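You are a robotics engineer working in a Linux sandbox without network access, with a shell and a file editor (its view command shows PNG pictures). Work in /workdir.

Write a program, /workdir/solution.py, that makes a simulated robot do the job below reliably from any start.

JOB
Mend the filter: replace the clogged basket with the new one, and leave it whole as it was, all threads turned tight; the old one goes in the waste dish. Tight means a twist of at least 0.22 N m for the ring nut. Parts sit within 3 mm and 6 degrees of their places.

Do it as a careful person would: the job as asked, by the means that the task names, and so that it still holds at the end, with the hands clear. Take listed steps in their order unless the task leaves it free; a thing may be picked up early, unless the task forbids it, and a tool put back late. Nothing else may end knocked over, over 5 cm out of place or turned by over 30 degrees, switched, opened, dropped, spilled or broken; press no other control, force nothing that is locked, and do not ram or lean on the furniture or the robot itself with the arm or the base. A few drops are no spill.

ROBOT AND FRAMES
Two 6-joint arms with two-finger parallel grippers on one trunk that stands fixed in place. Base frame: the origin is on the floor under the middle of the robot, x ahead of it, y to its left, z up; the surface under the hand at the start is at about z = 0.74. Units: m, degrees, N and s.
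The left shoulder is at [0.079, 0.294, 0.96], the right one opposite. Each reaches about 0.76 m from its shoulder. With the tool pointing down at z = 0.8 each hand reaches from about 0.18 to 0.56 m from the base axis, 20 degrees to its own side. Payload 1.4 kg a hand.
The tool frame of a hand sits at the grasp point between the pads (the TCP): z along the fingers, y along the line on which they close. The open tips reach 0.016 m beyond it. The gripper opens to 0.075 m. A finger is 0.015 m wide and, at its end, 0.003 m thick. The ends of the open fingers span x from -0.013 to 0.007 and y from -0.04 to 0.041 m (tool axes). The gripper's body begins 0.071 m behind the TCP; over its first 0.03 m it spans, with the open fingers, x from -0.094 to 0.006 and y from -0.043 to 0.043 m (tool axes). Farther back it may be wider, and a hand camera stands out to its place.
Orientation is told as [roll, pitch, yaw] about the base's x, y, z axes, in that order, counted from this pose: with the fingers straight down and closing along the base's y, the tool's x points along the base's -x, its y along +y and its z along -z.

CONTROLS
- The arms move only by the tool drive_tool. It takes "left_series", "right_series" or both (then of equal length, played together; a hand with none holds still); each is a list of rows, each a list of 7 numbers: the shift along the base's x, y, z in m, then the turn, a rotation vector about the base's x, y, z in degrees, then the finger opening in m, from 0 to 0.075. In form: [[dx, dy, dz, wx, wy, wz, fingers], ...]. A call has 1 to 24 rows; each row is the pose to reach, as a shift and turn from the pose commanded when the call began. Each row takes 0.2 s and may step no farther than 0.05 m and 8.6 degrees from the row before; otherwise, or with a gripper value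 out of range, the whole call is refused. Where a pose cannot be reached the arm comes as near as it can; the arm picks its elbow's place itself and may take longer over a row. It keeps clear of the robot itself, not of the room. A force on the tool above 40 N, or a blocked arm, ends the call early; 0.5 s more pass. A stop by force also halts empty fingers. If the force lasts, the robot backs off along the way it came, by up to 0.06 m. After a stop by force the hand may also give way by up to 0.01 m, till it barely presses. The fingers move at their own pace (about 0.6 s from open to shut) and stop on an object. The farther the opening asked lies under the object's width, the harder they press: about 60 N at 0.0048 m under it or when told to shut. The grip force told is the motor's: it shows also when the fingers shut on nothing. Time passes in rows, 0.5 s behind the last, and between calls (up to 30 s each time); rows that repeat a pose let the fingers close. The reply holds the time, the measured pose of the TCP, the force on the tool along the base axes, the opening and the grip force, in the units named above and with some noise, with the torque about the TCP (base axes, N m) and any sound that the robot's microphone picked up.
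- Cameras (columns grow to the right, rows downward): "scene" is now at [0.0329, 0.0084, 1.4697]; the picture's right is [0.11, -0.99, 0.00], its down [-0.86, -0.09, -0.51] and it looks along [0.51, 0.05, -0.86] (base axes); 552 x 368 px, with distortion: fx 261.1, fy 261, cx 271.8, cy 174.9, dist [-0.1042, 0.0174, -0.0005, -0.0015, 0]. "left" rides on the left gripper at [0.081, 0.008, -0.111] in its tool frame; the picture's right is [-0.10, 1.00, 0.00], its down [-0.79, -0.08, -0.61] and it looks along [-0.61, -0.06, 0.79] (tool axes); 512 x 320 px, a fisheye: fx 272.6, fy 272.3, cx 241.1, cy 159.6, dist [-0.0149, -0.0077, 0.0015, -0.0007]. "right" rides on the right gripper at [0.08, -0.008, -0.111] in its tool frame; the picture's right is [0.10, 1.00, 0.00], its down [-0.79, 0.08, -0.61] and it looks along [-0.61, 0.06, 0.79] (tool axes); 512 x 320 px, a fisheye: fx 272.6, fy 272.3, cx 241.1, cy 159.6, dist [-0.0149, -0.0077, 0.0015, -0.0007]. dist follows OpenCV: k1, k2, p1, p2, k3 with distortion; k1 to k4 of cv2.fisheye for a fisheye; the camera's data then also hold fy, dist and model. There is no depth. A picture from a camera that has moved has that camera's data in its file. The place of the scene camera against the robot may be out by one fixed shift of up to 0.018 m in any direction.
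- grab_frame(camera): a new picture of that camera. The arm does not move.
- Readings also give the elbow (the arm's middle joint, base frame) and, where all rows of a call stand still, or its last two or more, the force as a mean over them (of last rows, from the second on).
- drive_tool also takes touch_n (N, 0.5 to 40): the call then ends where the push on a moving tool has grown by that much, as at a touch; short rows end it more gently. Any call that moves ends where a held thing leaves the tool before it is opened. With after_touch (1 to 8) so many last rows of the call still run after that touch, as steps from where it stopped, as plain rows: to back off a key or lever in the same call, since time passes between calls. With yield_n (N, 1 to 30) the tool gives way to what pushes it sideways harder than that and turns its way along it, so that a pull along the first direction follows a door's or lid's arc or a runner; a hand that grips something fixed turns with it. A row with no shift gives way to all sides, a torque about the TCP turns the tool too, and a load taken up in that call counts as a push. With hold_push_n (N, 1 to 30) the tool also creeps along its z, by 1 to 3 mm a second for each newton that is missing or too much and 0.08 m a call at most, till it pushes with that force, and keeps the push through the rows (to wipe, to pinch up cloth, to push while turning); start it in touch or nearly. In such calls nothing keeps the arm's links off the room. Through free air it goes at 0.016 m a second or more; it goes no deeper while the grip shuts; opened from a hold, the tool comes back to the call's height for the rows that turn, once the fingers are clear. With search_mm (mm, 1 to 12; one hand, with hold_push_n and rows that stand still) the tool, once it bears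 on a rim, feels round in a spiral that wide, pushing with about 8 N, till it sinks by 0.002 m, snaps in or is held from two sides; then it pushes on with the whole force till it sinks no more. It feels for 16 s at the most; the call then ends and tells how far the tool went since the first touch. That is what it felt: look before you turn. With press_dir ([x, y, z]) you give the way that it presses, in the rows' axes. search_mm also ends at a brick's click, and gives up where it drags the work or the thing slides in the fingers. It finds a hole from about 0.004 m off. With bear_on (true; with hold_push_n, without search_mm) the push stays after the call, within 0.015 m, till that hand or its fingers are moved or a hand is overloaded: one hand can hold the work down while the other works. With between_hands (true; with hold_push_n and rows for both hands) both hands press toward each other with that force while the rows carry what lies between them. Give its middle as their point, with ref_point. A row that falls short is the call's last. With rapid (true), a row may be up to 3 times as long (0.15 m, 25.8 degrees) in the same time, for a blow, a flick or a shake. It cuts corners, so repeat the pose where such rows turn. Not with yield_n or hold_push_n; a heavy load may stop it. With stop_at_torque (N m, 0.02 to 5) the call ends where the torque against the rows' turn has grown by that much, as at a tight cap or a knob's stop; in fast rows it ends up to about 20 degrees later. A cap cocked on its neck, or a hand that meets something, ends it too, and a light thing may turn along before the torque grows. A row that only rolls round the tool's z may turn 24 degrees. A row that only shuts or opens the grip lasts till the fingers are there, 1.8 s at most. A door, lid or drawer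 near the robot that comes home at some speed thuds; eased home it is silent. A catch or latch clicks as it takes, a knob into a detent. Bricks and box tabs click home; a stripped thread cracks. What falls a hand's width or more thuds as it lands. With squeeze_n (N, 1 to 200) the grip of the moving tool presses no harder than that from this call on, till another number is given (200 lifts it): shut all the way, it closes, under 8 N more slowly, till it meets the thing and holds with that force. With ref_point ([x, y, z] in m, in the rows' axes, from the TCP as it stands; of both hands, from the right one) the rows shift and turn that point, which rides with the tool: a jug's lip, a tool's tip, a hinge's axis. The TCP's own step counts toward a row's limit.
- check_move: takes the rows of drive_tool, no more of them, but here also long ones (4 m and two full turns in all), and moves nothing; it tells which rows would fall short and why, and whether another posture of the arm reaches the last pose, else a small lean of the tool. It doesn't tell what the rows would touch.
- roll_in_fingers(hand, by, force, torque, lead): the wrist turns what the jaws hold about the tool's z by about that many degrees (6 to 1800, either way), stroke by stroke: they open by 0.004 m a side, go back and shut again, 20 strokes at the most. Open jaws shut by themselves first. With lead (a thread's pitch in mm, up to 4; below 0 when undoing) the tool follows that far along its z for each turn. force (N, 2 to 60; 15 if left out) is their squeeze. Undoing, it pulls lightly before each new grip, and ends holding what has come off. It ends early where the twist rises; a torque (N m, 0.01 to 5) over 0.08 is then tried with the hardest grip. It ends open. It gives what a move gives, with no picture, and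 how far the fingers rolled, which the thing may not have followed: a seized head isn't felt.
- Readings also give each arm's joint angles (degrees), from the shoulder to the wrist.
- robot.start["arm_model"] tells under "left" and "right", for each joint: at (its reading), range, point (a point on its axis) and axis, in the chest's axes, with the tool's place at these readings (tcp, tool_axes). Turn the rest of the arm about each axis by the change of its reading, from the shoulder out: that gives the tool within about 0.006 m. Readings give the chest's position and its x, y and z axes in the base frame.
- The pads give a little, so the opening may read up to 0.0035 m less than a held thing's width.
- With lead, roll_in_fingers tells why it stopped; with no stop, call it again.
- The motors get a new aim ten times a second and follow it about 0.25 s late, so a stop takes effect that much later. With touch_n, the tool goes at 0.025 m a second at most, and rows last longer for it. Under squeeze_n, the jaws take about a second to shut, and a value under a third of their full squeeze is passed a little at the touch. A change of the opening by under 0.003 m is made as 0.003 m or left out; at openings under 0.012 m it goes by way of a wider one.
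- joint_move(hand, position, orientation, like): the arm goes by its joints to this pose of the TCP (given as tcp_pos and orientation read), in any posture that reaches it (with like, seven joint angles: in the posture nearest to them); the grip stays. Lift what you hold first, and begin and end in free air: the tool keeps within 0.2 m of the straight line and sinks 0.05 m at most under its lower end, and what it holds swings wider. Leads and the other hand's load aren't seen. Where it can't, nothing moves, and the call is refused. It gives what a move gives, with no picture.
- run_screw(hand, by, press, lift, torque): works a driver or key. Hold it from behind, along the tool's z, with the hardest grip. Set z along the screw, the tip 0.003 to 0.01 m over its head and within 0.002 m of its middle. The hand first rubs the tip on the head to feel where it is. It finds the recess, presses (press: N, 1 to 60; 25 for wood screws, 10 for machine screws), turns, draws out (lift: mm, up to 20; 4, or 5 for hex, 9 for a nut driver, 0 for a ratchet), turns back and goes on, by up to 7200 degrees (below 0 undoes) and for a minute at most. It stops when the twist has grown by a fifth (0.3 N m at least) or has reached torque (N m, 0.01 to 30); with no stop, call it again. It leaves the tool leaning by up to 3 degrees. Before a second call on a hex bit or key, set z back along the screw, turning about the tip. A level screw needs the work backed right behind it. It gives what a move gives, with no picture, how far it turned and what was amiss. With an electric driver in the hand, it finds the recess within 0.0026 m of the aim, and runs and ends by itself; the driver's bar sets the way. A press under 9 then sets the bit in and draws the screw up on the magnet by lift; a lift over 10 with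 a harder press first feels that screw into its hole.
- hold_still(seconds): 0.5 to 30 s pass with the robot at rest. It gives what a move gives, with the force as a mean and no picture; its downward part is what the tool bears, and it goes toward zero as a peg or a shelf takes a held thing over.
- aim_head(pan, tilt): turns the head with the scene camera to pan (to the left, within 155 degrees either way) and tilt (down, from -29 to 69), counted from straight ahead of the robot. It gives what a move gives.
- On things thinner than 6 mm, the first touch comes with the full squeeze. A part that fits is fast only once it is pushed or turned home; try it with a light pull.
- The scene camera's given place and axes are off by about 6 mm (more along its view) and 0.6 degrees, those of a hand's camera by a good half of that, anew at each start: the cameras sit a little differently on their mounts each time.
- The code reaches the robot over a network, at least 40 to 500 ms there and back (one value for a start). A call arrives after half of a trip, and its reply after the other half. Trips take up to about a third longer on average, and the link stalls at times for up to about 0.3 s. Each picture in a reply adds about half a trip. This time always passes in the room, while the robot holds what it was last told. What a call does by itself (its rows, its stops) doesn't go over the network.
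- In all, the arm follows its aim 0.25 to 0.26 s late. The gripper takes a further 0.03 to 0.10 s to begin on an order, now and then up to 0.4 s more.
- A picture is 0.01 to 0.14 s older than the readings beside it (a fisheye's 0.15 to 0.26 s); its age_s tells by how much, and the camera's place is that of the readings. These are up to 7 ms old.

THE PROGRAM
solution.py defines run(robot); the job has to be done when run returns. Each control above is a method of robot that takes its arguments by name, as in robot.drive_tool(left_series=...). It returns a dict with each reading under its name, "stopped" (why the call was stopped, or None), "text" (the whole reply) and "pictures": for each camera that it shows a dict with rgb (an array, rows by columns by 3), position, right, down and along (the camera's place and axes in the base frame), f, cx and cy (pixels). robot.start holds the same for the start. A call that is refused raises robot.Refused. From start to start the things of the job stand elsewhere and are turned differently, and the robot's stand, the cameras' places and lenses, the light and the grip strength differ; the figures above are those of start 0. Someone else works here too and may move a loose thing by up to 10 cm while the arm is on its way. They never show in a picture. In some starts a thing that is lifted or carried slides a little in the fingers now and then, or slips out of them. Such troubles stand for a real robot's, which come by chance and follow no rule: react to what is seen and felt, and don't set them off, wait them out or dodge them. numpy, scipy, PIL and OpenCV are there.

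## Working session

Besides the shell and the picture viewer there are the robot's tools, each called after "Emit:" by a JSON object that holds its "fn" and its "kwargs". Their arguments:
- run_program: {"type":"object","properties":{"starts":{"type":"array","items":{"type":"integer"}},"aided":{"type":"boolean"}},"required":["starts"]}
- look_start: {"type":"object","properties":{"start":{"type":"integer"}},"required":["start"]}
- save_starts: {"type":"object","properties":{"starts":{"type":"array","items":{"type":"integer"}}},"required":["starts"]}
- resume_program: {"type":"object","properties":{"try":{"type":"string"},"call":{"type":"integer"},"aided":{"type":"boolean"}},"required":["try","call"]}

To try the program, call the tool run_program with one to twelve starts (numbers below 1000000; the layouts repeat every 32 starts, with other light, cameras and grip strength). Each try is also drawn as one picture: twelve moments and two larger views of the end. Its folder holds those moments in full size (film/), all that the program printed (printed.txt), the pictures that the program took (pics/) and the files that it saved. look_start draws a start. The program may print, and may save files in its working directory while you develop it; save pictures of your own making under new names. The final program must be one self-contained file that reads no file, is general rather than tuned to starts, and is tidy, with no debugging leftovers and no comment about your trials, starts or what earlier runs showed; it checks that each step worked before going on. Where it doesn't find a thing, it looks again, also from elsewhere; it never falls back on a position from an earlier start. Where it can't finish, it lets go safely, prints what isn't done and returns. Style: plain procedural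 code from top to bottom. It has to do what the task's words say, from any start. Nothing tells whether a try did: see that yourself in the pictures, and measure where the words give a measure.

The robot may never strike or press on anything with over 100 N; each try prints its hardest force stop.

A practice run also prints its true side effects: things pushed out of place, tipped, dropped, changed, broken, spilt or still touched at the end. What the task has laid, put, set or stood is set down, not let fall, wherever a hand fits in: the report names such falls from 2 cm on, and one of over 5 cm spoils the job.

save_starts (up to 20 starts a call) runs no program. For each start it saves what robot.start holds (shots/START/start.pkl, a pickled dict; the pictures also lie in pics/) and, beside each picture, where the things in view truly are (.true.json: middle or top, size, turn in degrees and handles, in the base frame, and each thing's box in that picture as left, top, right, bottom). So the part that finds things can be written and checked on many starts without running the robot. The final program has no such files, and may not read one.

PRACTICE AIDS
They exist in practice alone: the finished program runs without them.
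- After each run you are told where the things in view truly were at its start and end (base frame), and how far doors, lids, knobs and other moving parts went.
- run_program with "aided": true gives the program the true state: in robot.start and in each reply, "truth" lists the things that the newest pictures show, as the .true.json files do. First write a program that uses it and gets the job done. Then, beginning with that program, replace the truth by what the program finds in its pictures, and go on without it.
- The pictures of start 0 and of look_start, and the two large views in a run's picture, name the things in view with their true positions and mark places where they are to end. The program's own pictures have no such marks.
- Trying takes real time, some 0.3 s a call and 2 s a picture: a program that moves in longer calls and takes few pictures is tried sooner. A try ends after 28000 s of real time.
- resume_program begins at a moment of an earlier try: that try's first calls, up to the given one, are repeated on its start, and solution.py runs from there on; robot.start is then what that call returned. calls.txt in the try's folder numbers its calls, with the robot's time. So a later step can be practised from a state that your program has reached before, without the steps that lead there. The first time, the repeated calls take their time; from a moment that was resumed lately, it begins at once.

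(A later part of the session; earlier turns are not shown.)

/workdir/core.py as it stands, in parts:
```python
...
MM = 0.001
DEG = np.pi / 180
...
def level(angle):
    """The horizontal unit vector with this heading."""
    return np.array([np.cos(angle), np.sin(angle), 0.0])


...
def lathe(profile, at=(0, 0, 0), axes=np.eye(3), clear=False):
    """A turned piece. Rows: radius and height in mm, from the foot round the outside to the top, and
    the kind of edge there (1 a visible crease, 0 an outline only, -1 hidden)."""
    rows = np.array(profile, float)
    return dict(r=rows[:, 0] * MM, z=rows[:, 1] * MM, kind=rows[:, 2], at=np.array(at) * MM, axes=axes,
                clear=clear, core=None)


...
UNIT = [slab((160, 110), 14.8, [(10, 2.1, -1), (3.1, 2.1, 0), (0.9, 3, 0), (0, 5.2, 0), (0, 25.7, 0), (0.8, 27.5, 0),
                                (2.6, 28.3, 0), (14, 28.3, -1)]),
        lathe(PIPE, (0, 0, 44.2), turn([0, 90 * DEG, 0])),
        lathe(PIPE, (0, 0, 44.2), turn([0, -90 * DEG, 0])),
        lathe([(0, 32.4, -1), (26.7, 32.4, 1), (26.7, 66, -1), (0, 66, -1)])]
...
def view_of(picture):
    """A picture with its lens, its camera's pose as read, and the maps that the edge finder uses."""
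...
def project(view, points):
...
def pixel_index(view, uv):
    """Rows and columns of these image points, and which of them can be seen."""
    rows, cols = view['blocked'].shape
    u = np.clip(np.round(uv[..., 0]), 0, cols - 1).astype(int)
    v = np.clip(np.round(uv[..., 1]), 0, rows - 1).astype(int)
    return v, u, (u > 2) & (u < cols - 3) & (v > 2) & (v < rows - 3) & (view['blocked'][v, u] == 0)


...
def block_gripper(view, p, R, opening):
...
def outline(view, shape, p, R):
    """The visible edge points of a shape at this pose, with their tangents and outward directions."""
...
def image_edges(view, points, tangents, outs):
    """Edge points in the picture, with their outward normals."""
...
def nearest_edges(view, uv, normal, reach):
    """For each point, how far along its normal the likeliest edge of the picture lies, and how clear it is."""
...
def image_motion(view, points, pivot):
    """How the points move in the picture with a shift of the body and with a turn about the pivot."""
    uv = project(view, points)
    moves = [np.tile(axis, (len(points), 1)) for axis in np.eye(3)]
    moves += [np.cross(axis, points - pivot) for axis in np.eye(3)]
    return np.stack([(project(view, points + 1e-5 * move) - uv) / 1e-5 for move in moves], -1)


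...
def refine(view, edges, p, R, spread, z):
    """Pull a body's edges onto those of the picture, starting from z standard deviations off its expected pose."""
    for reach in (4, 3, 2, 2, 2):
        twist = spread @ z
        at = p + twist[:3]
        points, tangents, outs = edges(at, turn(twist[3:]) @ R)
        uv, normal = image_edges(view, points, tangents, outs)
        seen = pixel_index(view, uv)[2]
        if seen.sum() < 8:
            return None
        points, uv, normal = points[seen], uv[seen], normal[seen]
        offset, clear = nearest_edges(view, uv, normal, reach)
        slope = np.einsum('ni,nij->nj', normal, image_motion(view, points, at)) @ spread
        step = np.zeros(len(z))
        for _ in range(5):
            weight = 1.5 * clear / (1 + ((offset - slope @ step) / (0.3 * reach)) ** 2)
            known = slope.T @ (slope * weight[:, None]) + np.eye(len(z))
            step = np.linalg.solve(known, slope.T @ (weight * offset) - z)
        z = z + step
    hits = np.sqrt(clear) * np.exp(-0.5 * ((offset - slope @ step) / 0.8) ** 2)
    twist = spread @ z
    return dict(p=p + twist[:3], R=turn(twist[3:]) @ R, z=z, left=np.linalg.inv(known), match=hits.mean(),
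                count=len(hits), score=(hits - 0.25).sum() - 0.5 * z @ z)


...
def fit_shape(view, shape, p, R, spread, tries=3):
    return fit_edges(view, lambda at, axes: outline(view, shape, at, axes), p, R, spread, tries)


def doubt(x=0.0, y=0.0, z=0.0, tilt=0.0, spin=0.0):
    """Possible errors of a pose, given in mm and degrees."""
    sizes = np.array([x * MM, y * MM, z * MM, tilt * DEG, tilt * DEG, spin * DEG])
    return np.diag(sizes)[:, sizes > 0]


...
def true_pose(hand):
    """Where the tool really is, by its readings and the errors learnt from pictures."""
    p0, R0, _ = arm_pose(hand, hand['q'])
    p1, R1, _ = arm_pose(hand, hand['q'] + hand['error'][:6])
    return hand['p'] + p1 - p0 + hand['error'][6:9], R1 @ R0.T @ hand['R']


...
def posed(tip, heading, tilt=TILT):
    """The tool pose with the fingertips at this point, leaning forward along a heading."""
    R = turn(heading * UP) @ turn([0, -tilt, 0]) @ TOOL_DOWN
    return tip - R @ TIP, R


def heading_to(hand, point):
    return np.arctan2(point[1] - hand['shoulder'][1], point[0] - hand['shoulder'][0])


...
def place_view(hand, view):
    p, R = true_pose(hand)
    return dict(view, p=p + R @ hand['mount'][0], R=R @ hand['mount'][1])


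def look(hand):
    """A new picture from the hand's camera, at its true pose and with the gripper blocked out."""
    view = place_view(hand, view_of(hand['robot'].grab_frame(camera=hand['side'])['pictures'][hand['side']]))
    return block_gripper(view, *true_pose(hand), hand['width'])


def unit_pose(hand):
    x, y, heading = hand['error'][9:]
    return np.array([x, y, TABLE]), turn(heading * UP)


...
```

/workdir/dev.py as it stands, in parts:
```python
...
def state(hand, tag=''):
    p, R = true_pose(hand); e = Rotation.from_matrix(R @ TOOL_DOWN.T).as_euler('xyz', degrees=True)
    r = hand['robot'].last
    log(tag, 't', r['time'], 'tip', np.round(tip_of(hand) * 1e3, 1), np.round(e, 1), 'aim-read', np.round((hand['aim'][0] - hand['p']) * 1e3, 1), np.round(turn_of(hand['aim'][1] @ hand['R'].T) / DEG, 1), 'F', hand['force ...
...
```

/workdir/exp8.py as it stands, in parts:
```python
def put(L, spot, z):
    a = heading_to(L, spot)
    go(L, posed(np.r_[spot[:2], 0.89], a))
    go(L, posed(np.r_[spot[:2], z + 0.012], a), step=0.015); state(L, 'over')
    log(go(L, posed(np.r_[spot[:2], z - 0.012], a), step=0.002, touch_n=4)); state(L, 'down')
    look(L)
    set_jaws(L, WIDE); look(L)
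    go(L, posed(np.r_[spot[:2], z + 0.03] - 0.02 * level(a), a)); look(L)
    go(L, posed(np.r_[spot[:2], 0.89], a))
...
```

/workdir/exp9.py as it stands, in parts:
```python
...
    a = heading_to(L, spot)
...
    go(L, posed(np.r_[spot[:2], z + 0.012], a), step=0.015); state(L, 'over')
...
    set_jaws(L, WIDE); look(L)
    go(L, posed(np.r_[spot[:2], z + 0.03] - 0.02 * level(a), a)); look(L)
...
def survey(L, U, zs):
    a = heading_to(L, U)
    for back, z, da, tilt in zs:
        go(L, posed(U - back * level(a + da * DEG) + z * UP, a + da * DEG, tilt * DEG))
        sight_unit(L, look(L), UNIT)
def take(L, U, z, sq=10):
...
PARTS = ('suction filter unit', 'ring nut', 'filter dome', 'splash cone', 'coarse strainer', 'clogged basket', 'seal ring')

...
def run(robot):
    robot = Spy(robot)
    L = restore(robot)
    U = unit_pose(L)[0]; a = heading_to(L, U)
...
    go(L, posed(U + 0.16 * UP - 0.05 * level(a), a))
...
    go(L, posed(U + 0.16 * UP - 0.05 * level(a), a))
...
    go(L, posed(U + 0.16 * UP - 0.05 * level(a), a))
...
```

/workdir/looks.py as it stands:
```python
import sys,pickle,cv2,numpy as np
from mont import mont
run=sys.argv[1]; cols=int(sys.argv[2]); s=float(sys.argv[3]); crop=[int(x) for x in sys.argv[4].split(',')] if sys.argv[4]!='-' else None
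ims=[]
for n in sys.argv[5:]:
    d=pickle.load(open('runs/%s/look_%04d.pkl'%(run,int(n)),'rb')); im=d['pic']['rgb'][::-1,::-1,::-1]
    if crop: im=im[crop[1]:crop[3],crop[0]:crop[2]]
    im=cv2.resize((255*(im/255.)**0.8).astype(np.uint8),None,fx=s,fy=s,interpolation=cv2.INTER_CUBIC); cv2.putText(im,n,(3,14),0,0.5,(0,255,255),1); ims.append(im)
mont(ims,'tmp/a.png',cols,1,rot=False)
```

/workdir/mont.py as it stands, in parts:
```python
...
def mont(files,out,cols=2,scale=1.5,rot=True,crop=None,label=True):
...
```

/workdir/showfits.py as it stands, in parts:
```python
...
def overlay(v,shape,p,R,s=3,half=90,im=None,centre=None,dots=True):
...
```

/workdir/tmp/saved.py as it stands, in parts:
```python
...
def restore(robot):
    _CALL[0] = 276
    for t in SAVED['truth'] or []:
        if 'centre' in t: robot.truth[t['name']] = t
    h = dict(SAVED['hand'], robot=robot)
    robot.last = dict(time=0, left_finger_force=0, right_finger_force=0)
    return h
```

View /workdir/tmp/a.png

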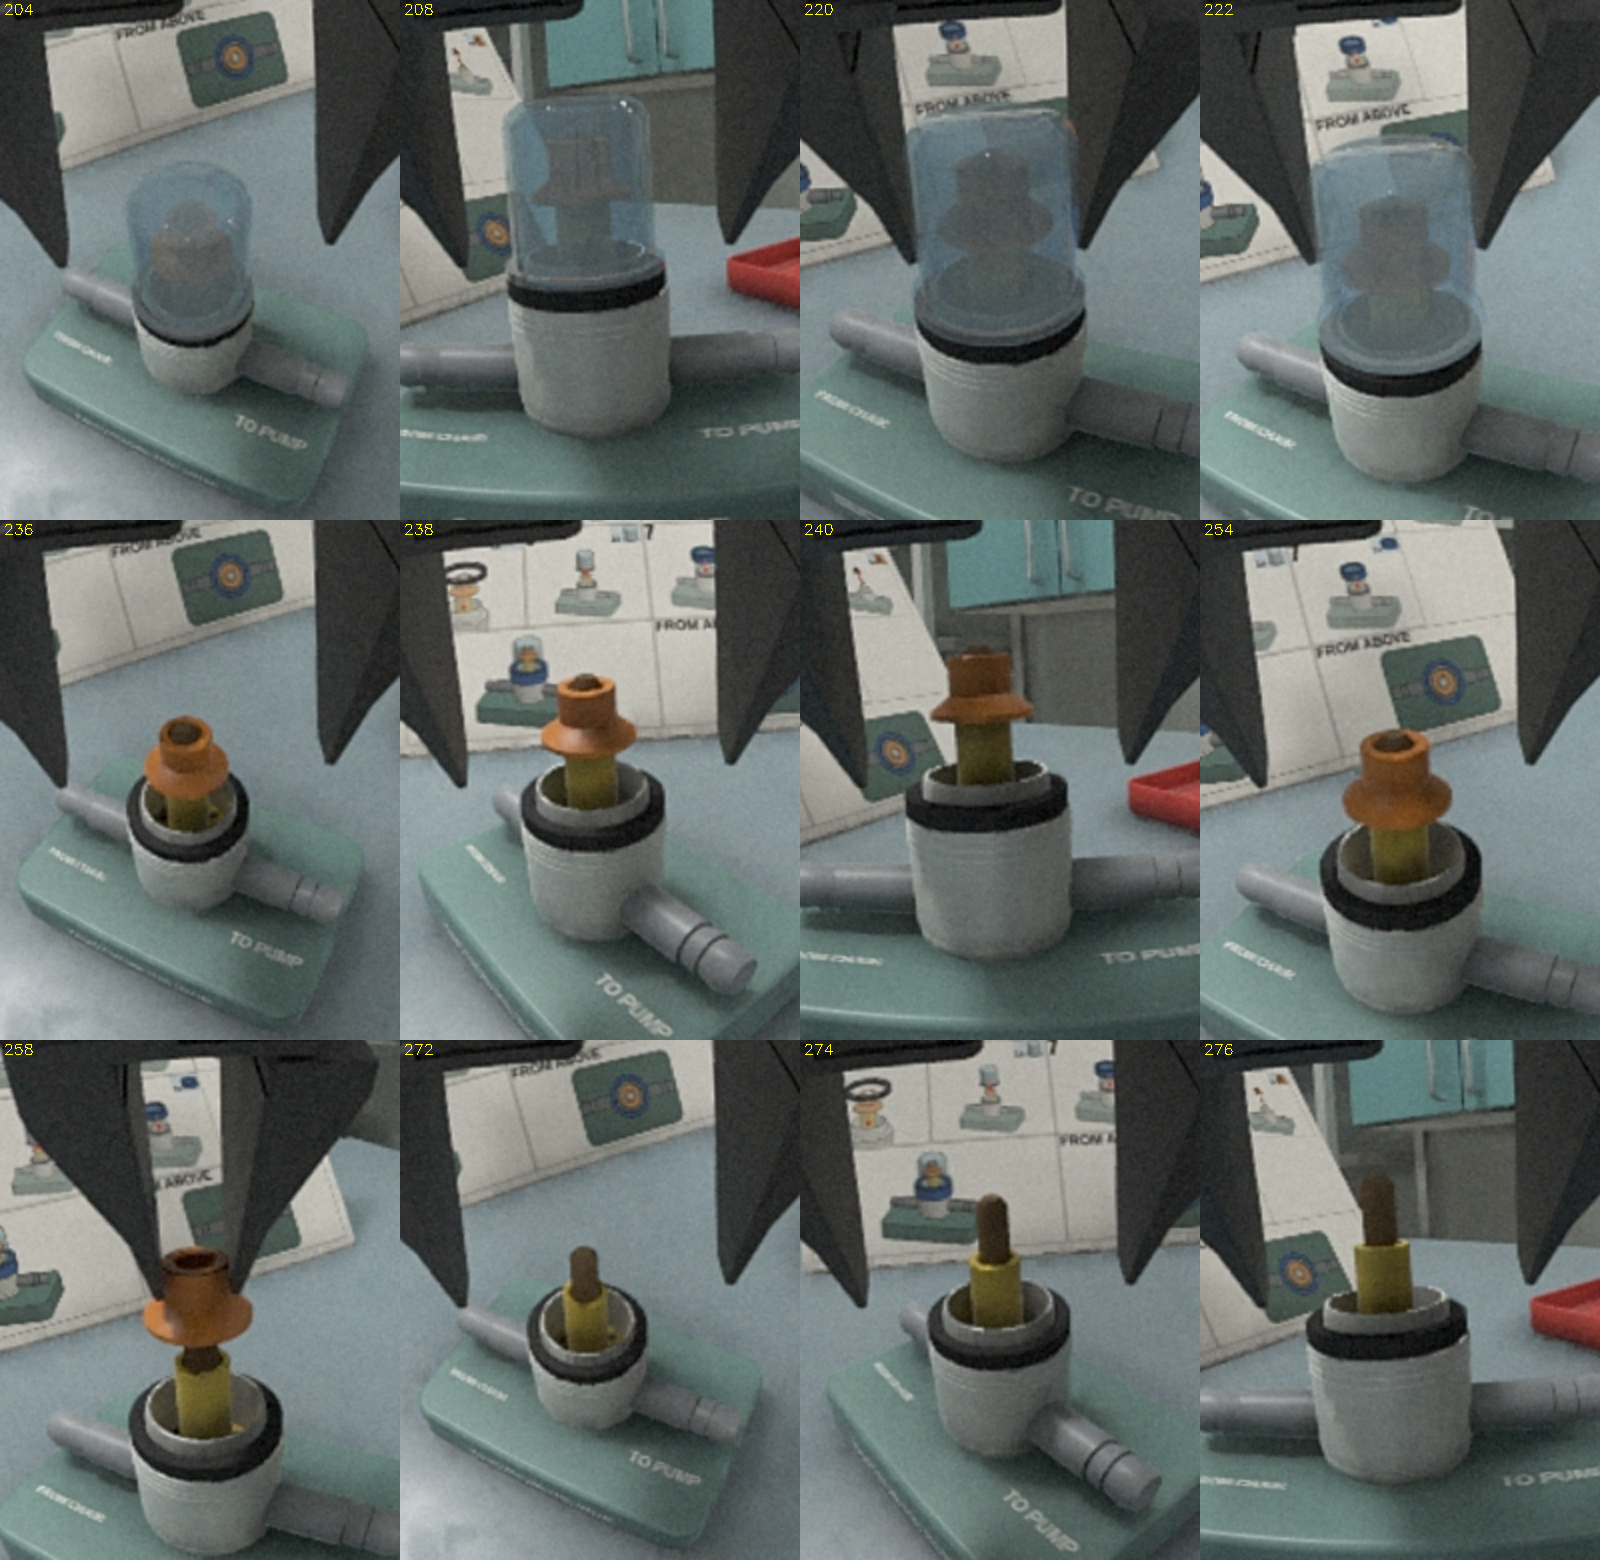

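```bash
cd /workdir && python3 - <<'E'
s=open('exp8.py').read()
s=s[:s.index('def run(')]
s=s.replace("""    log(go(L, posed(np.r_[spot[:2], z - 0.012], a), step=0.002, touch_n=4)); state(L, 'down')
    look(L)
""","""    for dz in (0.006, 0.003, 0, -0.003, -0.006):
        go(L, posed(np.r_[spot[:2], z + dz], a), step=0.002); state(L, 'down')
        look(L); tr(L['robot'], name)
""").replace("def put(L, spot, z):","def put(L, spot, z, name):").replace("0.89]","0.93]")
s+='''
def orbit(L, P, views):
    a = heading_to(L, P)
    for back, z, da, tilt in views:
        go(L, posed(np.r_[P[:2], TABLE] - back * level(a + da * DEG) + z * UP, a + da * DEG, tilt * DEG)); look(L)
def run(robot):
    robot = Spy(robot)
    L = restore(robot)
    U = unit_pose(L)[0]; a = heading_to(L, U)
    go(L, posed(U + 0.15 * UP - 0.02 * level(a), a))
    take(L, U, 0.091, 12)
    go(L, posed(U + 0.15 * UP, a), step=0.004); look(L)
    go(L, posed(U + 0.175 * UP, a), step=0.004); look(L); tr(robot, *PARTS)
    S = np.array([0.46, 0.30, 0])
    put(L, S, 0.771, 'coarse strainer'); tr(robot, *PARTS)
    orbit(L, S, ((0.0, 0.09, 0, 0), (0.02, 0.07, 0, 10), (0.02, 0.05, 20, 30), (0.02, 0.03, -10, 45)))
    go(L, posed(S + 0.90 * UP, a))
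    go(L, posed(U + 0.16 * UP - 0.05 * level(a), a))
    survey(L, U, ((0.04, 0.15, 0, 10), (0.03, 0.11, 25, 30)))
    take(L, U, 0.106, 12)
    for z in (0.14, 0.16, 0.18):
        go(L, posed(U + z * UP, a), step=0.004); look(L); tr(robot, 'clogged basket')
    go(L, posed(U + 0.2 * UP - 0.03 * level(a), a, 15 * DEG)); look(L); tr(robot, 'clogged basket')
    go(L, posed(U + 0.2 * UP - 0.03 * level(a), a))
    D = np.array([0.49, -0.08, 0])
    go(L, posed(np.array([0.45, 0.0, 0.93]), heading_to(L, D)))
    put(L, D, 0.816, 'clogged basket')
    go(L, posed(U + 0.16 * UP - 0.05 * level(a), a))
    survey(L, U, ((0.04, 0.15, 0, 10), (0.0, 0.12, 0, 10), (0.03, 0.11, 25, 30), (0.02, 0.09, -25, 45)))
    N = np.array([0.572, 0.335, 0])
    go(L, posed(U + 0.16 * UP - 0.05 * level(a), a))
    orbit(L, N, ((0.08, 0.14, 0, 15), (0.02, 0.11, 0, 25), (0.0, 0.076, 0, 30), (0.03, 0.06, 20, 45)))
'''
open('exp9.py','w').write(s)
E
./mkr 010_start4 276 exp9.py
```

```text
(no output)
```

Emit:
{"fn": "resume_program", "kwargs": {"try": "010_start4", "call": 276, "aided": true}}

```text
start 4: the program crashed; ended at 584 s after 82 calls; force stops 0; side effects: sf dome on the floor; sf clogged is still touched; picture: runs/011_start4/film.png
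truly, at the start (base frame, m): suction filter unit middle [0.513, 0.132, 0.783], turned -143.0 degrees; new basket middle [0.572, 0.335, 0.791], turned -35.0 degrees; coarse strainer middle [0.513, 0.132, 0.822], turned -143.0 degrees; splash cone middle [0.513, 0.132, 0.853], turned -143.0 degrees; filter dome middle [0.513, 0.132, 0.848], turned -143.0 degrees; ring nut middle [0.513, 0.132, 0.816], turned -143.0 degrees; waste dish top [0.513, -0.121, 0.746], turned -108.0 degrees; blue spares tray middle [0.561, 0.351, 0.745], turned -62.0 degrees; waste dish middle [0.513, -0.121, 0.753], turned -108.0 degrees
truly, at the end (base frame, m): suction filter unit middle [0.513, 0.132, 0.783], turned -143.0 degrees; new basket middle [0.572, 0.335, 0.791], turned -35.0 degrees; coarse strainer middle [0.467, 0.299, 0.762], turned -122.0 degrees; splash cone middle [0.423, 0.463, 0.75], turned -87.0 degrees; seal ring middle [0.513, 0.132, 0.817], turned -143.0 degrees; ring nut middle [0.365, 0.238, 0.751], turned -145.0 degrees; clogged basket middle [0.447, 0.003, 0.906], turned -164.0 degrees; waste dish top [0.513, -0.121, 0.746], turned -108.0 degrees; waste dish middle [0.513, -0.121, 0.753], turned -108.0 degrees; suction filter leaflet middle [0.819, 0.087, 0.873], turned -86.0 degrees; blue spares tray middle [0.561, 0.351, 0.745], turned -62.0 degrees
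Traceback (most recent call last):
  File "solution.py", line 677, in run
    put(L, D, 0.816, 'clogged basket')
    ~~~^^^^^^^^^^^^^^^^^^^^^^^^^^^^^^^
  File "solution.py", line 628, in put
    go(L, posed(np.r_[spot[:2], 0.93], a))
    ~~^^^^^^^^^^^^^^^^^^^^^^^^^^^^^^^^^^^^
  File "solution.py", line 490, in go
    aim = aim_for(hand, pose)
  File "solution.py", line 484, in aim_for
    raise Failed('the %s hand cannot reach %s' % (hand['side'], np.round(pose[0], 3)))
<run_path>.Failed: the left hand cannot reach [ 0.485 -0.076  0.945]
```

```bash
cd /workdir && grep -v "  fit" runs/011_start4/log.txt | grep -v -e "seal ring" -e "ring nut" -e "dome" -e "splash" -e "suction"| cut -c1-210;  ls runs/011_start4/look* | xargs -n1 basename | tr '\n' ' '
```

```text
[292] grip t 491.5 tip [512.9 135.2 829.1] [  0.2 -29.8 -20.6] aim-read [ 0.7  1.9 -0.2] [-0.1 -0.2  0.2] F [-0.7  0.   0.5] T [-0.01 -0.03  0.  ] w 0.0173 12.8
[294] lift t 494.7 tip [512.8 134.9 846.6] [  0.2 -29.6 -20.6] aim-read [0.9 1.5 4.1] [-0.3 -0.5  0.3] F [ 1.1  0.  -0.9] T [ 0.   -0.05  0.03] w 0.0173 12.9
[295]    truth coarse strainer [513. 133. 840.] -144.0 0
[295]    truth clogged basket [513. 132. 821.] -143.0 0
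[299]    truth coarse strainer [510. 133. 902.] -143.0 0
[299]    truth clogged basket [512. 132. 821.] -143.0 1
[301] over t 507.3 tip [459.7 301.9 786.8] [  0.2 -30.   -0.1] aim-read [ 1.2  0.9 -4.1] [-0.1 -0.2 -0. ] F [0.8 0.9 1.5] T [0.01 0.04 0.01] w 0.0173 12.6
[302] down t 509.2 tip [461.1 302.1 780.1] [  0.2 -30.2  -0.1] aim-read [-0.1  0.7 -3.3] [-0.1  0.  -0. ] F [ 1.  -0.6  0.7] T [0.02 0.02 0.01] w 0.0173 13.2
[303]    truth coarse strainer [466. 299. 773.] -123.0 1
[304] down t 511.1 tip [460.9 302.  778. ] [  0.2 -30.2  -0.1] aim-read [ 0.   0.8 -4.2] [-0.1  0.  -0. ] F [ 0.7 -0.7 -0.5] T [-0.01  0.03  0.01] w 0.0173 12.6
[305]    truth coarse strainer [466. 299. 771.] -123.0 1
[306] down t 513.2 tip [461.5 302.1 775. ] [  0.2 -30.2  -0.1] aim-read [-0.5  0.7 -4.2] [-0.1  0.  -0. ] F [ 0.9 -0.5  0.5] T [0.02 0.03 0.02] w 0.0173 12.7
[307]    truth coarse strainer [466. 299. 767.] -123.0 1
[308] down t 515.1 tip [461.1 301.9 771.2] [  0.2 -30.1  -0.1] aim-read [-0.2  0.9 -3.4] [-0.1 -0.1 -0. ] F [-0.5 -0.2  0.3] T [-0.02 -0.02  0.  ] w 0.0173 12.1
[309]    truth coarse strainer [466. 299. 764.] -123.0 1
[310] down t 517.1 tip [462.1 302.1 769.6] [  0.2 -30.3  -0.1] aim-read [-1.1  0.7 -4.8] [-0.1  0.1 -0. ] F [-0.4  0.3  1.5] T [0.01 0.06 0.02] w 0.0173 12.1
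[311]    truth coarse strainer [467. 299. 762.] -123.0 1
[316]    truth coarse strainer [467. 299. 762.] -122.0 0
[316]    truth clogged basket [512. 132. 821.] -143.0 1
[345] grip t 565.7 tip [511.5 134.4 843.9] [ -0.  -29.7 -20.2] aim-read [ 0.7 -0.5 -0.2] [-0.2 -0.4  0.2] F [-1.9  0.2 -0.1] T [-0.02 -0.02 -0.02] w 0.0104 12.4
[347] lift t 568.8 tip [512.  133.5 859.9] [  0.1 -29.7 -20.3] aim-read [ 0.8 -0.1  5.2] [-0.2 -0.5  0.4] F [ 0.6  0.  -0.4] T [-0.01 -0.02  0.02] w 0.0104 12.3
[348]    truth coarse strainer [467. 299. 762.] -122.0 0
[348]    truth clogged basket [513. 133. 837.] -143.0 1
[350]    truth clogged basket [513. 133. 851.] -143.0 1
[352]    truth clogged basket [512. 132. 872.] -143.0 1
[354]    truth clogged basket [510. 132. 891.] -143.0 1
[356]    truth clogged basket [479. 143. 913.] -142.0 15
look_0280.pkl look_0291.pkl look_0293.pkl look_0295.pkl look_0297.pkl look_0299.pkl look_0303.pkl look_0305.pkl look_0307.pkl look_0309.pkl look_0311.pkl look_0313.pkl look_0315.pkl look_0318.pkl look_0320.pkl look_0322.pkl look_0324.pkl look_0328.pkl look_0330.pkl look_0333.pkl look_0344.pkl look_0346.pkl look_0348.pkl look_0350.pkl look_0352.pkl look_0354.pkl look_0356.pkl 
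```

```bash
cd /workdir && python3 looks.py 011_start4 4 2 170,80,370,320 291 297 299 311 318 320 322 324 328 344 352 354
```

```text
(no output)
```

View /workdir/tmp/a.png

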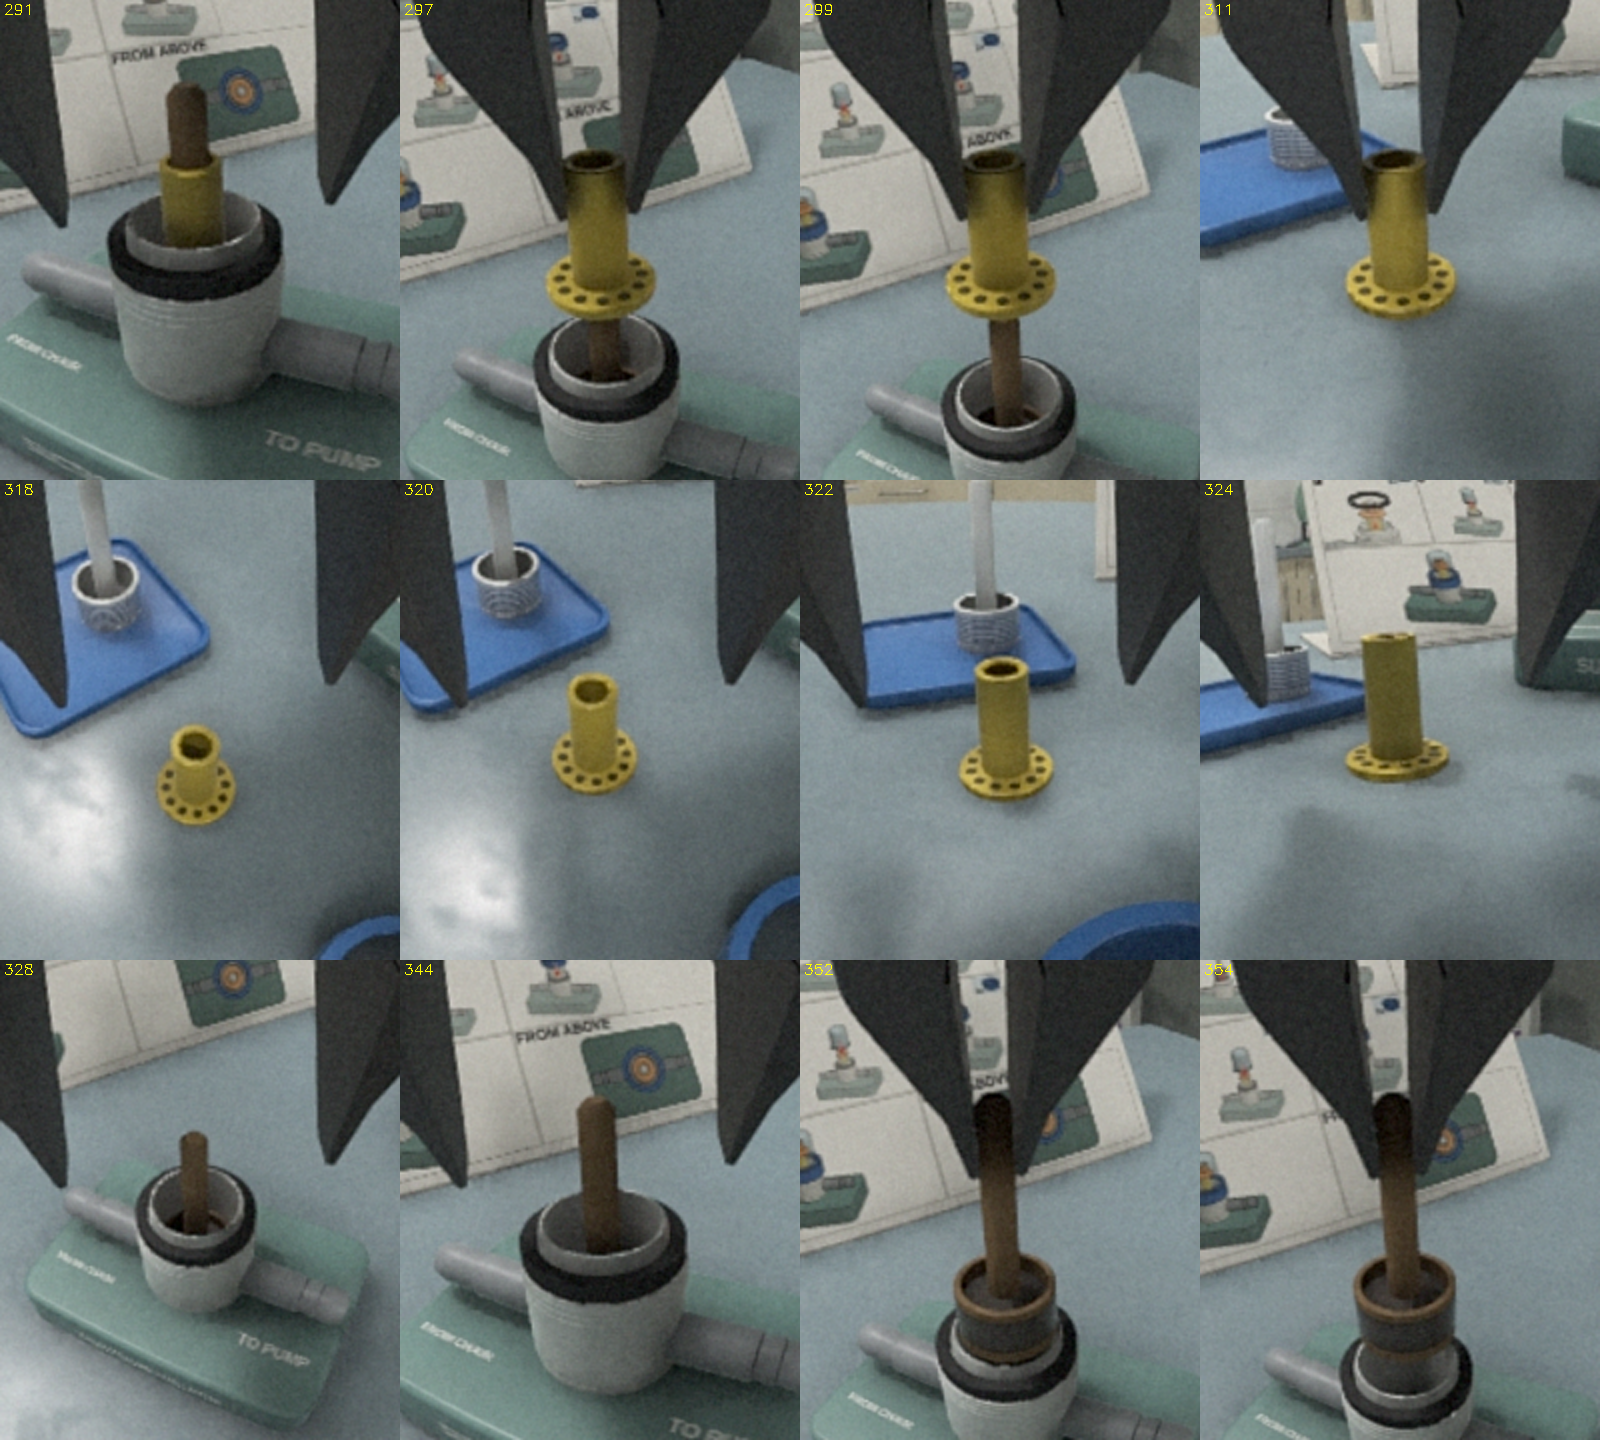

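```bash
cd /workdir && cat t2.py; python3 looks.py 010_start4 3 4 200,90,340,290 208 240 276 218 238 274
```

```text
from unit0 import *
from mont import mont
D=pickle.load(open('tmp/D2.pkl','rb'))[0]
p=dict(PAR); p['dz']=136.
keys=[k for k in p if k not in ('nri','bx','nz1','nz0','dz')]
S=sorted({d['s'] for d in D}); ex={s:np.zeros(7) for s in S}
def adj(poses,e):
    o=dict(unit=(rz(e[0])@poses['unit'][0],poses['unit'][1]))
    o['tray']=(rz(e[1])@poses['tray'][0],poses['tray'][1]+[e[2],e[3],0]); o['dish']=(rz(e[4])@poses['dish'][0],poses['dish'][1]+[e[5],e[6],0])
    return o
for d in D: d['pic']=load(d['f'])[1]
for it in range(7):
    ng=len(keys)+7*len(S); H=np.zeros((ng,ng)); g=np.zeros(ng); back=[]; allr=[]
    for d in D:
        po=adj(d['poses'],ex[d['s']])
        cam,o=fit_cam(d['pic'],d['cam'],p,po,coarse=False); d['cam']=cam; d['obs']=o
        if it<2:
            P,T,O,ok,tag=scene_edges(p,po,cam['p']); uv,n=normals(cam,P[o['idx']],T[o['idx']],O[o['idx']])
            off,st=find_edges(feat(d['pic']['rgb']),uv,n,4); o['q']=uv+off[:,None]*n; o['w']=np.clip(st/0.4,0,1)**2
        def res(cam,p,po): return ((o['q']-project(cam,scene_edges(p,po,cam['p'],False)[0][o['idx']]))*o['n']).sum(1)
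        r=res(cam,p,po); w=o['w']/(1+(r/(1.5 if it<2 else .6))**2); allr.append(r[o['w']>.1])
        Jc=np.stack([(r-res(moved(cam,e*1e-6),p,po))/1e-6 for e in np.eye(6)],1)
        Jg=np.zeros((len(r),ng))
        for i,k in enumerate(keys): Jg[:,i]=(r-res(cam,{**p,k:p[k]+.01},po))/.01
        for i in range(7): Jg[:,len(keys)+7*S.index(d['s'])+i]=(r-res(cam,p,adj(d['poses'],ex[d['s']]+np.eye(7)[i]*1e-6)))/1e-6
        A=np.linalg.inv(Jc.T@(Jc*w[:,None])); B=Jc.T@(Jg*w[:,None]); c=Jc.T@(w*r)
        H+=Jg.T@(Jg*w[:,None])-B.T@A@B; g+=Jg.T@(w*r)-B.T@A@c; back.append((A,B,c))
    pr=np.r_[np.full(len(keys),.05),np.tile([3e4,3e4,3e7,3e7,3e4,3e7,3e7],len(S))]
    x=np.linalg.solve(H+np.diag(pr),g-pr*np.r_[np.zeros(len(keys)),np.concatenate([ex[s] for s in S])])
    for i,k in enumerate(keys): p[k]+=x[i]
    for i,s in enumerate(S): ex[s]+=x[len(keys)+7*i:][:7]
    for d,(A,B,c) in zip(D,back): d['cam']=moved(d['cam'],A@(c-B@x))
    print(it,np.median(abs(np.concatenate(allr))))
print({k:round(float(v),1) for k,v in p.items()}); print({s:np.round(e*1000,1) for s,e in ex.items()})
ims=[show_fit(d['pic'],d['cam'],d['obs'],3)[0:800,350:1150] for d in [D[i] for i in (6,8,30,38)]]
mont(ims,'tmp/a.png',2,1)
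for d in D: del d['pic']
pickle.dump((D,p,ex),open('tmp/D3.pkl','wb'))
```

View /workdir/tmp/a.png

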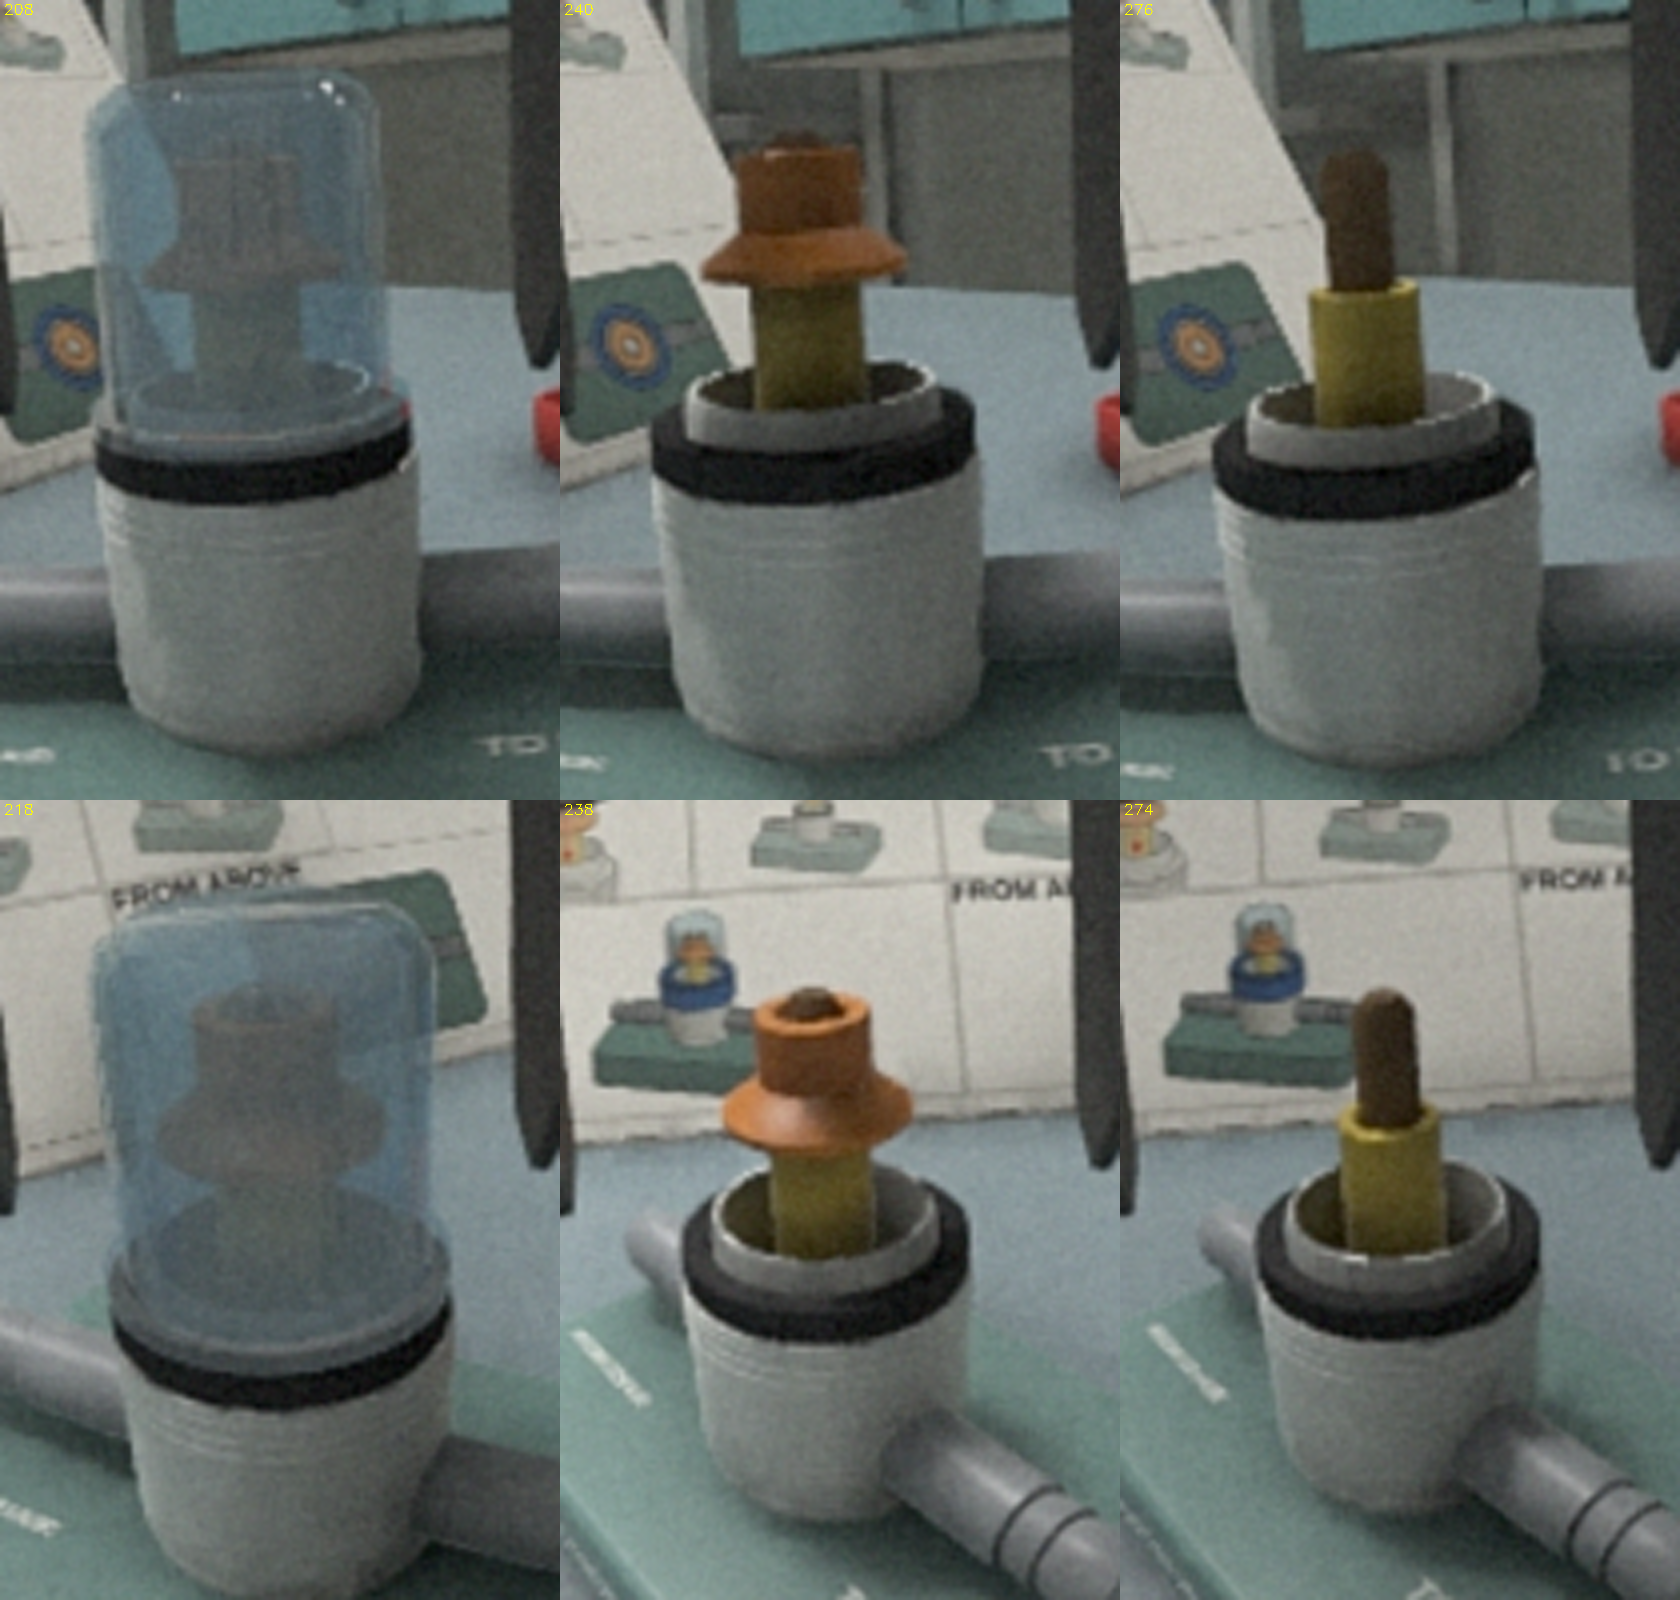

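```bash
cd /workdir && cat > cal.py <<'E'
from core import *
import pickle
from showfits import overlay
from mont import mont
np.set_printoptions(precision=2,suppress=True,linewidth=200)
def load(run,n):
    d=pickle.load(open('runs/%s/look_%04d.pkl'%(run,n),'rb')); h=d['hand']
    v=block_gripper(place_view(h,view_of(d['pic'])),*true_pose(h),h['width'])
    return v,h,{t['name']:t for t in d['truth'] or [] if 'centre' in t}
P=dict(body=26.7,bodytop=74.,seal=26.5,sealtop=81.,spig=21.,spigtop=86.,bore=19.5,
       fl=26.5,flh=3.,dome=23.,domeh=55.,domec=8.,
       sk=16.5,skh=1.2,skt=8.,hub=9.5,hubh=19.,cbore=6.5,
       sf=17.5,sfh=3.,tube=8.75,tubeh=44.,sbore=6.5,
       cup=17.5,cuph=24.,cupi=15.,stem=5.3,stemh=90.,stemc=5.,
       nut=30.9,nuth=23.,nutc=1.2,nuti=24.5,nutz=65.,
       cx=0.,cy=0.,sx=0.,sy=0.,bx=0.,by=0.,dx=0.,dy=0.,ex=0.,ey=0.)
def arc(r,z,c): return [(r-c+c*np.cos(a*DEG),z-c+c*np.sin(a*DEG),0) for a in (0,30,60,90)]
def mk(name,p):
    g=p.get
    if name=='base': return UNIT[:3]+[lathe([(0,32.4,-1),(g('body'),32.4,1),(g('body'),g('bodytop'),-1),(0,g('bodytop'),-1)])]
    if name=='seal': return [lathe([(g('spig'),g('bodytop'),-1),(g('seal'),g('bodytop'),1),(g('seal'),g('sealtop'),0),(g('spig'),g('sealtop'),-1)],(g('ex'),g('ey'),0))]
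    if name=='spig': return [lathe([(g('bore'),g('sealtop'),-1),(g('spig'),g('sealtop'),1),(g('spig'),g('spigtop'),0),(g('bore'),g('spigtop'),0),(g('bore'),40,-1),(0,40,-1)])]
    if name=='dome': return [lathe([(21,0,-1),(g('fl'),0,1),(g('fl'),g('flh'),0),(g('dome'),g('flh'),-1)]+arc(g('dome'),g('domeh'),g('domec'))+[(0,g('domeh'),-1)])]
    if name=='cone': return [lathe([(0,0,-1),(g('sk'),0,0),(g('sk'),g('skh'),0),(g('hub'),g('skt'),-1),(g('hub'),g('hubh'),0),(g('cbore'),g('hubh'),0),(g('cbore'),2,-1)])]
    if name=='strainer': return [lathe([(0,0,-1),(g('sf'),0,0),(g('sf'),g('sfh'),0),(g('tube'),g('sfh'),-1),(g('tube'),g('tubeh'),0),(g('sbore'),g('tubeh'),0),(g('sbore'),2,-1)])]
    if name=='basket': return [lathe([(0,0,-1),(g('cup'),0,0),(g('cup'),g('cuph'),0),(g('cupi'),g('cuph'),0),(g('cupi'),3,-1),(g('stem'),3,-1)]+arc(g('stem'),g('stemh'),g('stemc'))+[(0,g('stemh'),-1)])]
    if name=='nut': return [lathe([(27,0,-1),(g('nut'),0,0),(g('nut'),g('nuth')-g('nutc'),0),(g('nut')-g('nutc'),g('nuth'),0),(g('nuti'),g('nuth'),0),(g('nuti'),g('nuth')-3,-1),(27,g('nuth')-3,-1),(27,0,-1)])]
def at(shape,x,y,z): return [dict(q,at=q['at']+np.array([x,y,z])*MM) for q in shape]
def stack(names,p):
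    s=[]
    for n in names.split():
        q=mk(n,p)
        s+=at(q,*dict(dome=(p['dx'],p['dy'],p['sealtop']),cone=(p['cx'],p['cy'],104),strainer=(p['sx'],p['sy'],60),basket=(p['bx'],p['by'],36),nut=(0,0,p['nutz'])).get(n,(0,0,0)))
    return s
def adjust(items,p,keys,its=5,prior=1.0):
    "items: dict(v, f(p)->shape, p, R, spread)"
    p=dict(p); p0=dict(p)
    for it in range(its):
        H=np.eye(len(keys))/prior**2; g=np.array([p0[k]-p[k] for k in keys])/prior**2
        for d in items:
            v=d['v']; sh=d['f'](p)
            if 'z' not in d: fit=fit_shape(v,sh,d['p'],d['R'],d['spread'],4)
            else: fit=refine(v,lambda a,b:outline(v,sh,a,b),d['p'],d['R'],d['spread'],d['z'])
            d['fit']=fit; d['z']=fit['z']; d['shape']=sh
            pts,T,O=outline(v,sh,fit['p'],fit['R']); uv,n=image_edges(v,pts,T,O); seen=pixel_index(v,uv)[2]
            off,cl=nearest_edges(v,uv,n,2 if it else 3); w=1.5*seen*cl/(1+(off/(.6 if it>1 else 1.2))**2)
            Jc=np.einsum('ni,nij->nj',n,image_motion(v,pts,fit['p']))@d['spread']
            Jg=np.zeros((len(uv),len(keys)))
            for i,k in enumerate(keys):
                for e in (1e-3,-1e-3,1e-5):
                    q=outline(v,d['f']({**p,k:p[k]+e}),fit['p'],fit['R'])[0]
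                    if len(q)==len(pts) and abs(q-pts).max()<1e-4: Jg[:,i]=((project(v,q)-uv)*n).sum(1)/e; break
            A=np.linalg.inv(Jc.T@(Jc*w[:,None])+np.eye(Jc.shape[1])); B=Jc.T@(Jg*w[:,None]); c=Jc.T@(w*off)-fit['z']
            H+=Jg.T@(Jg*w[:,None])-B.T@A@B; g+=Jg.T@(w*off)-B.T@A@c
        x=np.linalg.solve(H,g)
        for k,dx in zip(keys,x): p[k]+=dx
    sd=np.sqrt(np.diag(np.linalg.inv(H)))
    print(' '.join('%s=%.2f(%.2f)'%(k,p[k],s) for k,s in zip(keys,sd)))
    return p
def show(items,s=3,half=65,cols=4):
    ims=[]
    for d in items:
        im=overlay(d['v'],d['shape'],d['fit']['p'],d['fit']['R'],s,0)
        c=project(d['v'],d['fit']['p']+d['fit']['R']@np.array([0,0,d.get('zc',0.085)])); c=np.array([512,320])-c
        c=np.clip(c,half,np.array([512,320])-half); a=((c-half)*s).astype(int); im=im[a[1]:a[1]+2*half*s,a[0]:a[0]+2*half*s].copy()
        cv2.putText(im,'%s %.2f'%(d['n'],d['fit']['match']),(3,14),0,0.5,(0,255,255),1); ims.append(im)
    mont(ims,'tmp/a.png',cols,1,rot=False)
def on_unit(run,n,names):
    v,h,t=load(run,n); p,R=unit_pose(h)
    return dict(v=v,n=n,f=lambda p:stack(names,p),p=p,R=R,spread=doubt(1.5,1.5,1.5,.3,.5))
E
cat > t8.py <<'E'
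from cal import *
I=[on_unit('010_start4',n,'base seal dome') for n in (204,206,208,211,218)]
I+=[on_unit('010_start4',n,'base seal spig strainer cone') for n in (236,238,240,243,254)]
I+=[on_unit('010_start4',n,'base seal spig strainer basket') for n in (272,274,276)]+[on_unit('011_start4',n,'base seal spig strainer basket') for n in (280,291)]
p=adjust(I,P,'body bodytop seal sealtop spig spigtop bore fl flh dome domeh domec sk skh skt hub hubh cbore tube tubeh sbore stem stemh stemc cx cy sx sy bx by dx dy ex ey'.split())
pickle.dump(p,open('tmp/P1.pkl','wb'))
show(I)
E
time python3 t8.py
```

```text
body=26.65(0.03) bodytop=73.45(0.09) seal=26.20(0.04) sealtop=79.78(0.07) spig=20.72(0.05) spigtop=85.32(0.08) bore=18.06(0.07) fl=26.14(0.10) flh=3.66(0.25) dome=22.79(0.06) domeh=55.90(0.13) domec=6.75(0.32) sk=16.14(0.10) skh=1.72(0.22) skt=7.08(0.40) hub=9.53(0.06) hubh=18.76(0.08) cbore=6.04(0.10) tube=8.79(0.04) tubeh=43.05(0.12) sbore=6.05(0.12) stem=5.34(0.06) stemh=89.62(0.13) stemc=4.58(0.35) cx=0.52(0.10) cy=-0.53(0.14) sx=0.24(0.10) sy=-0.60(0.15) bx=0.11(0.13) by=-0.01(0.21) dx=-0.12(0.10) dy=0.11(0.15) ex=-0.24(0.06) ey=0.47(0.09)
real	0m21.989s
user	0m19.947s
sys	0m0.354s
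```

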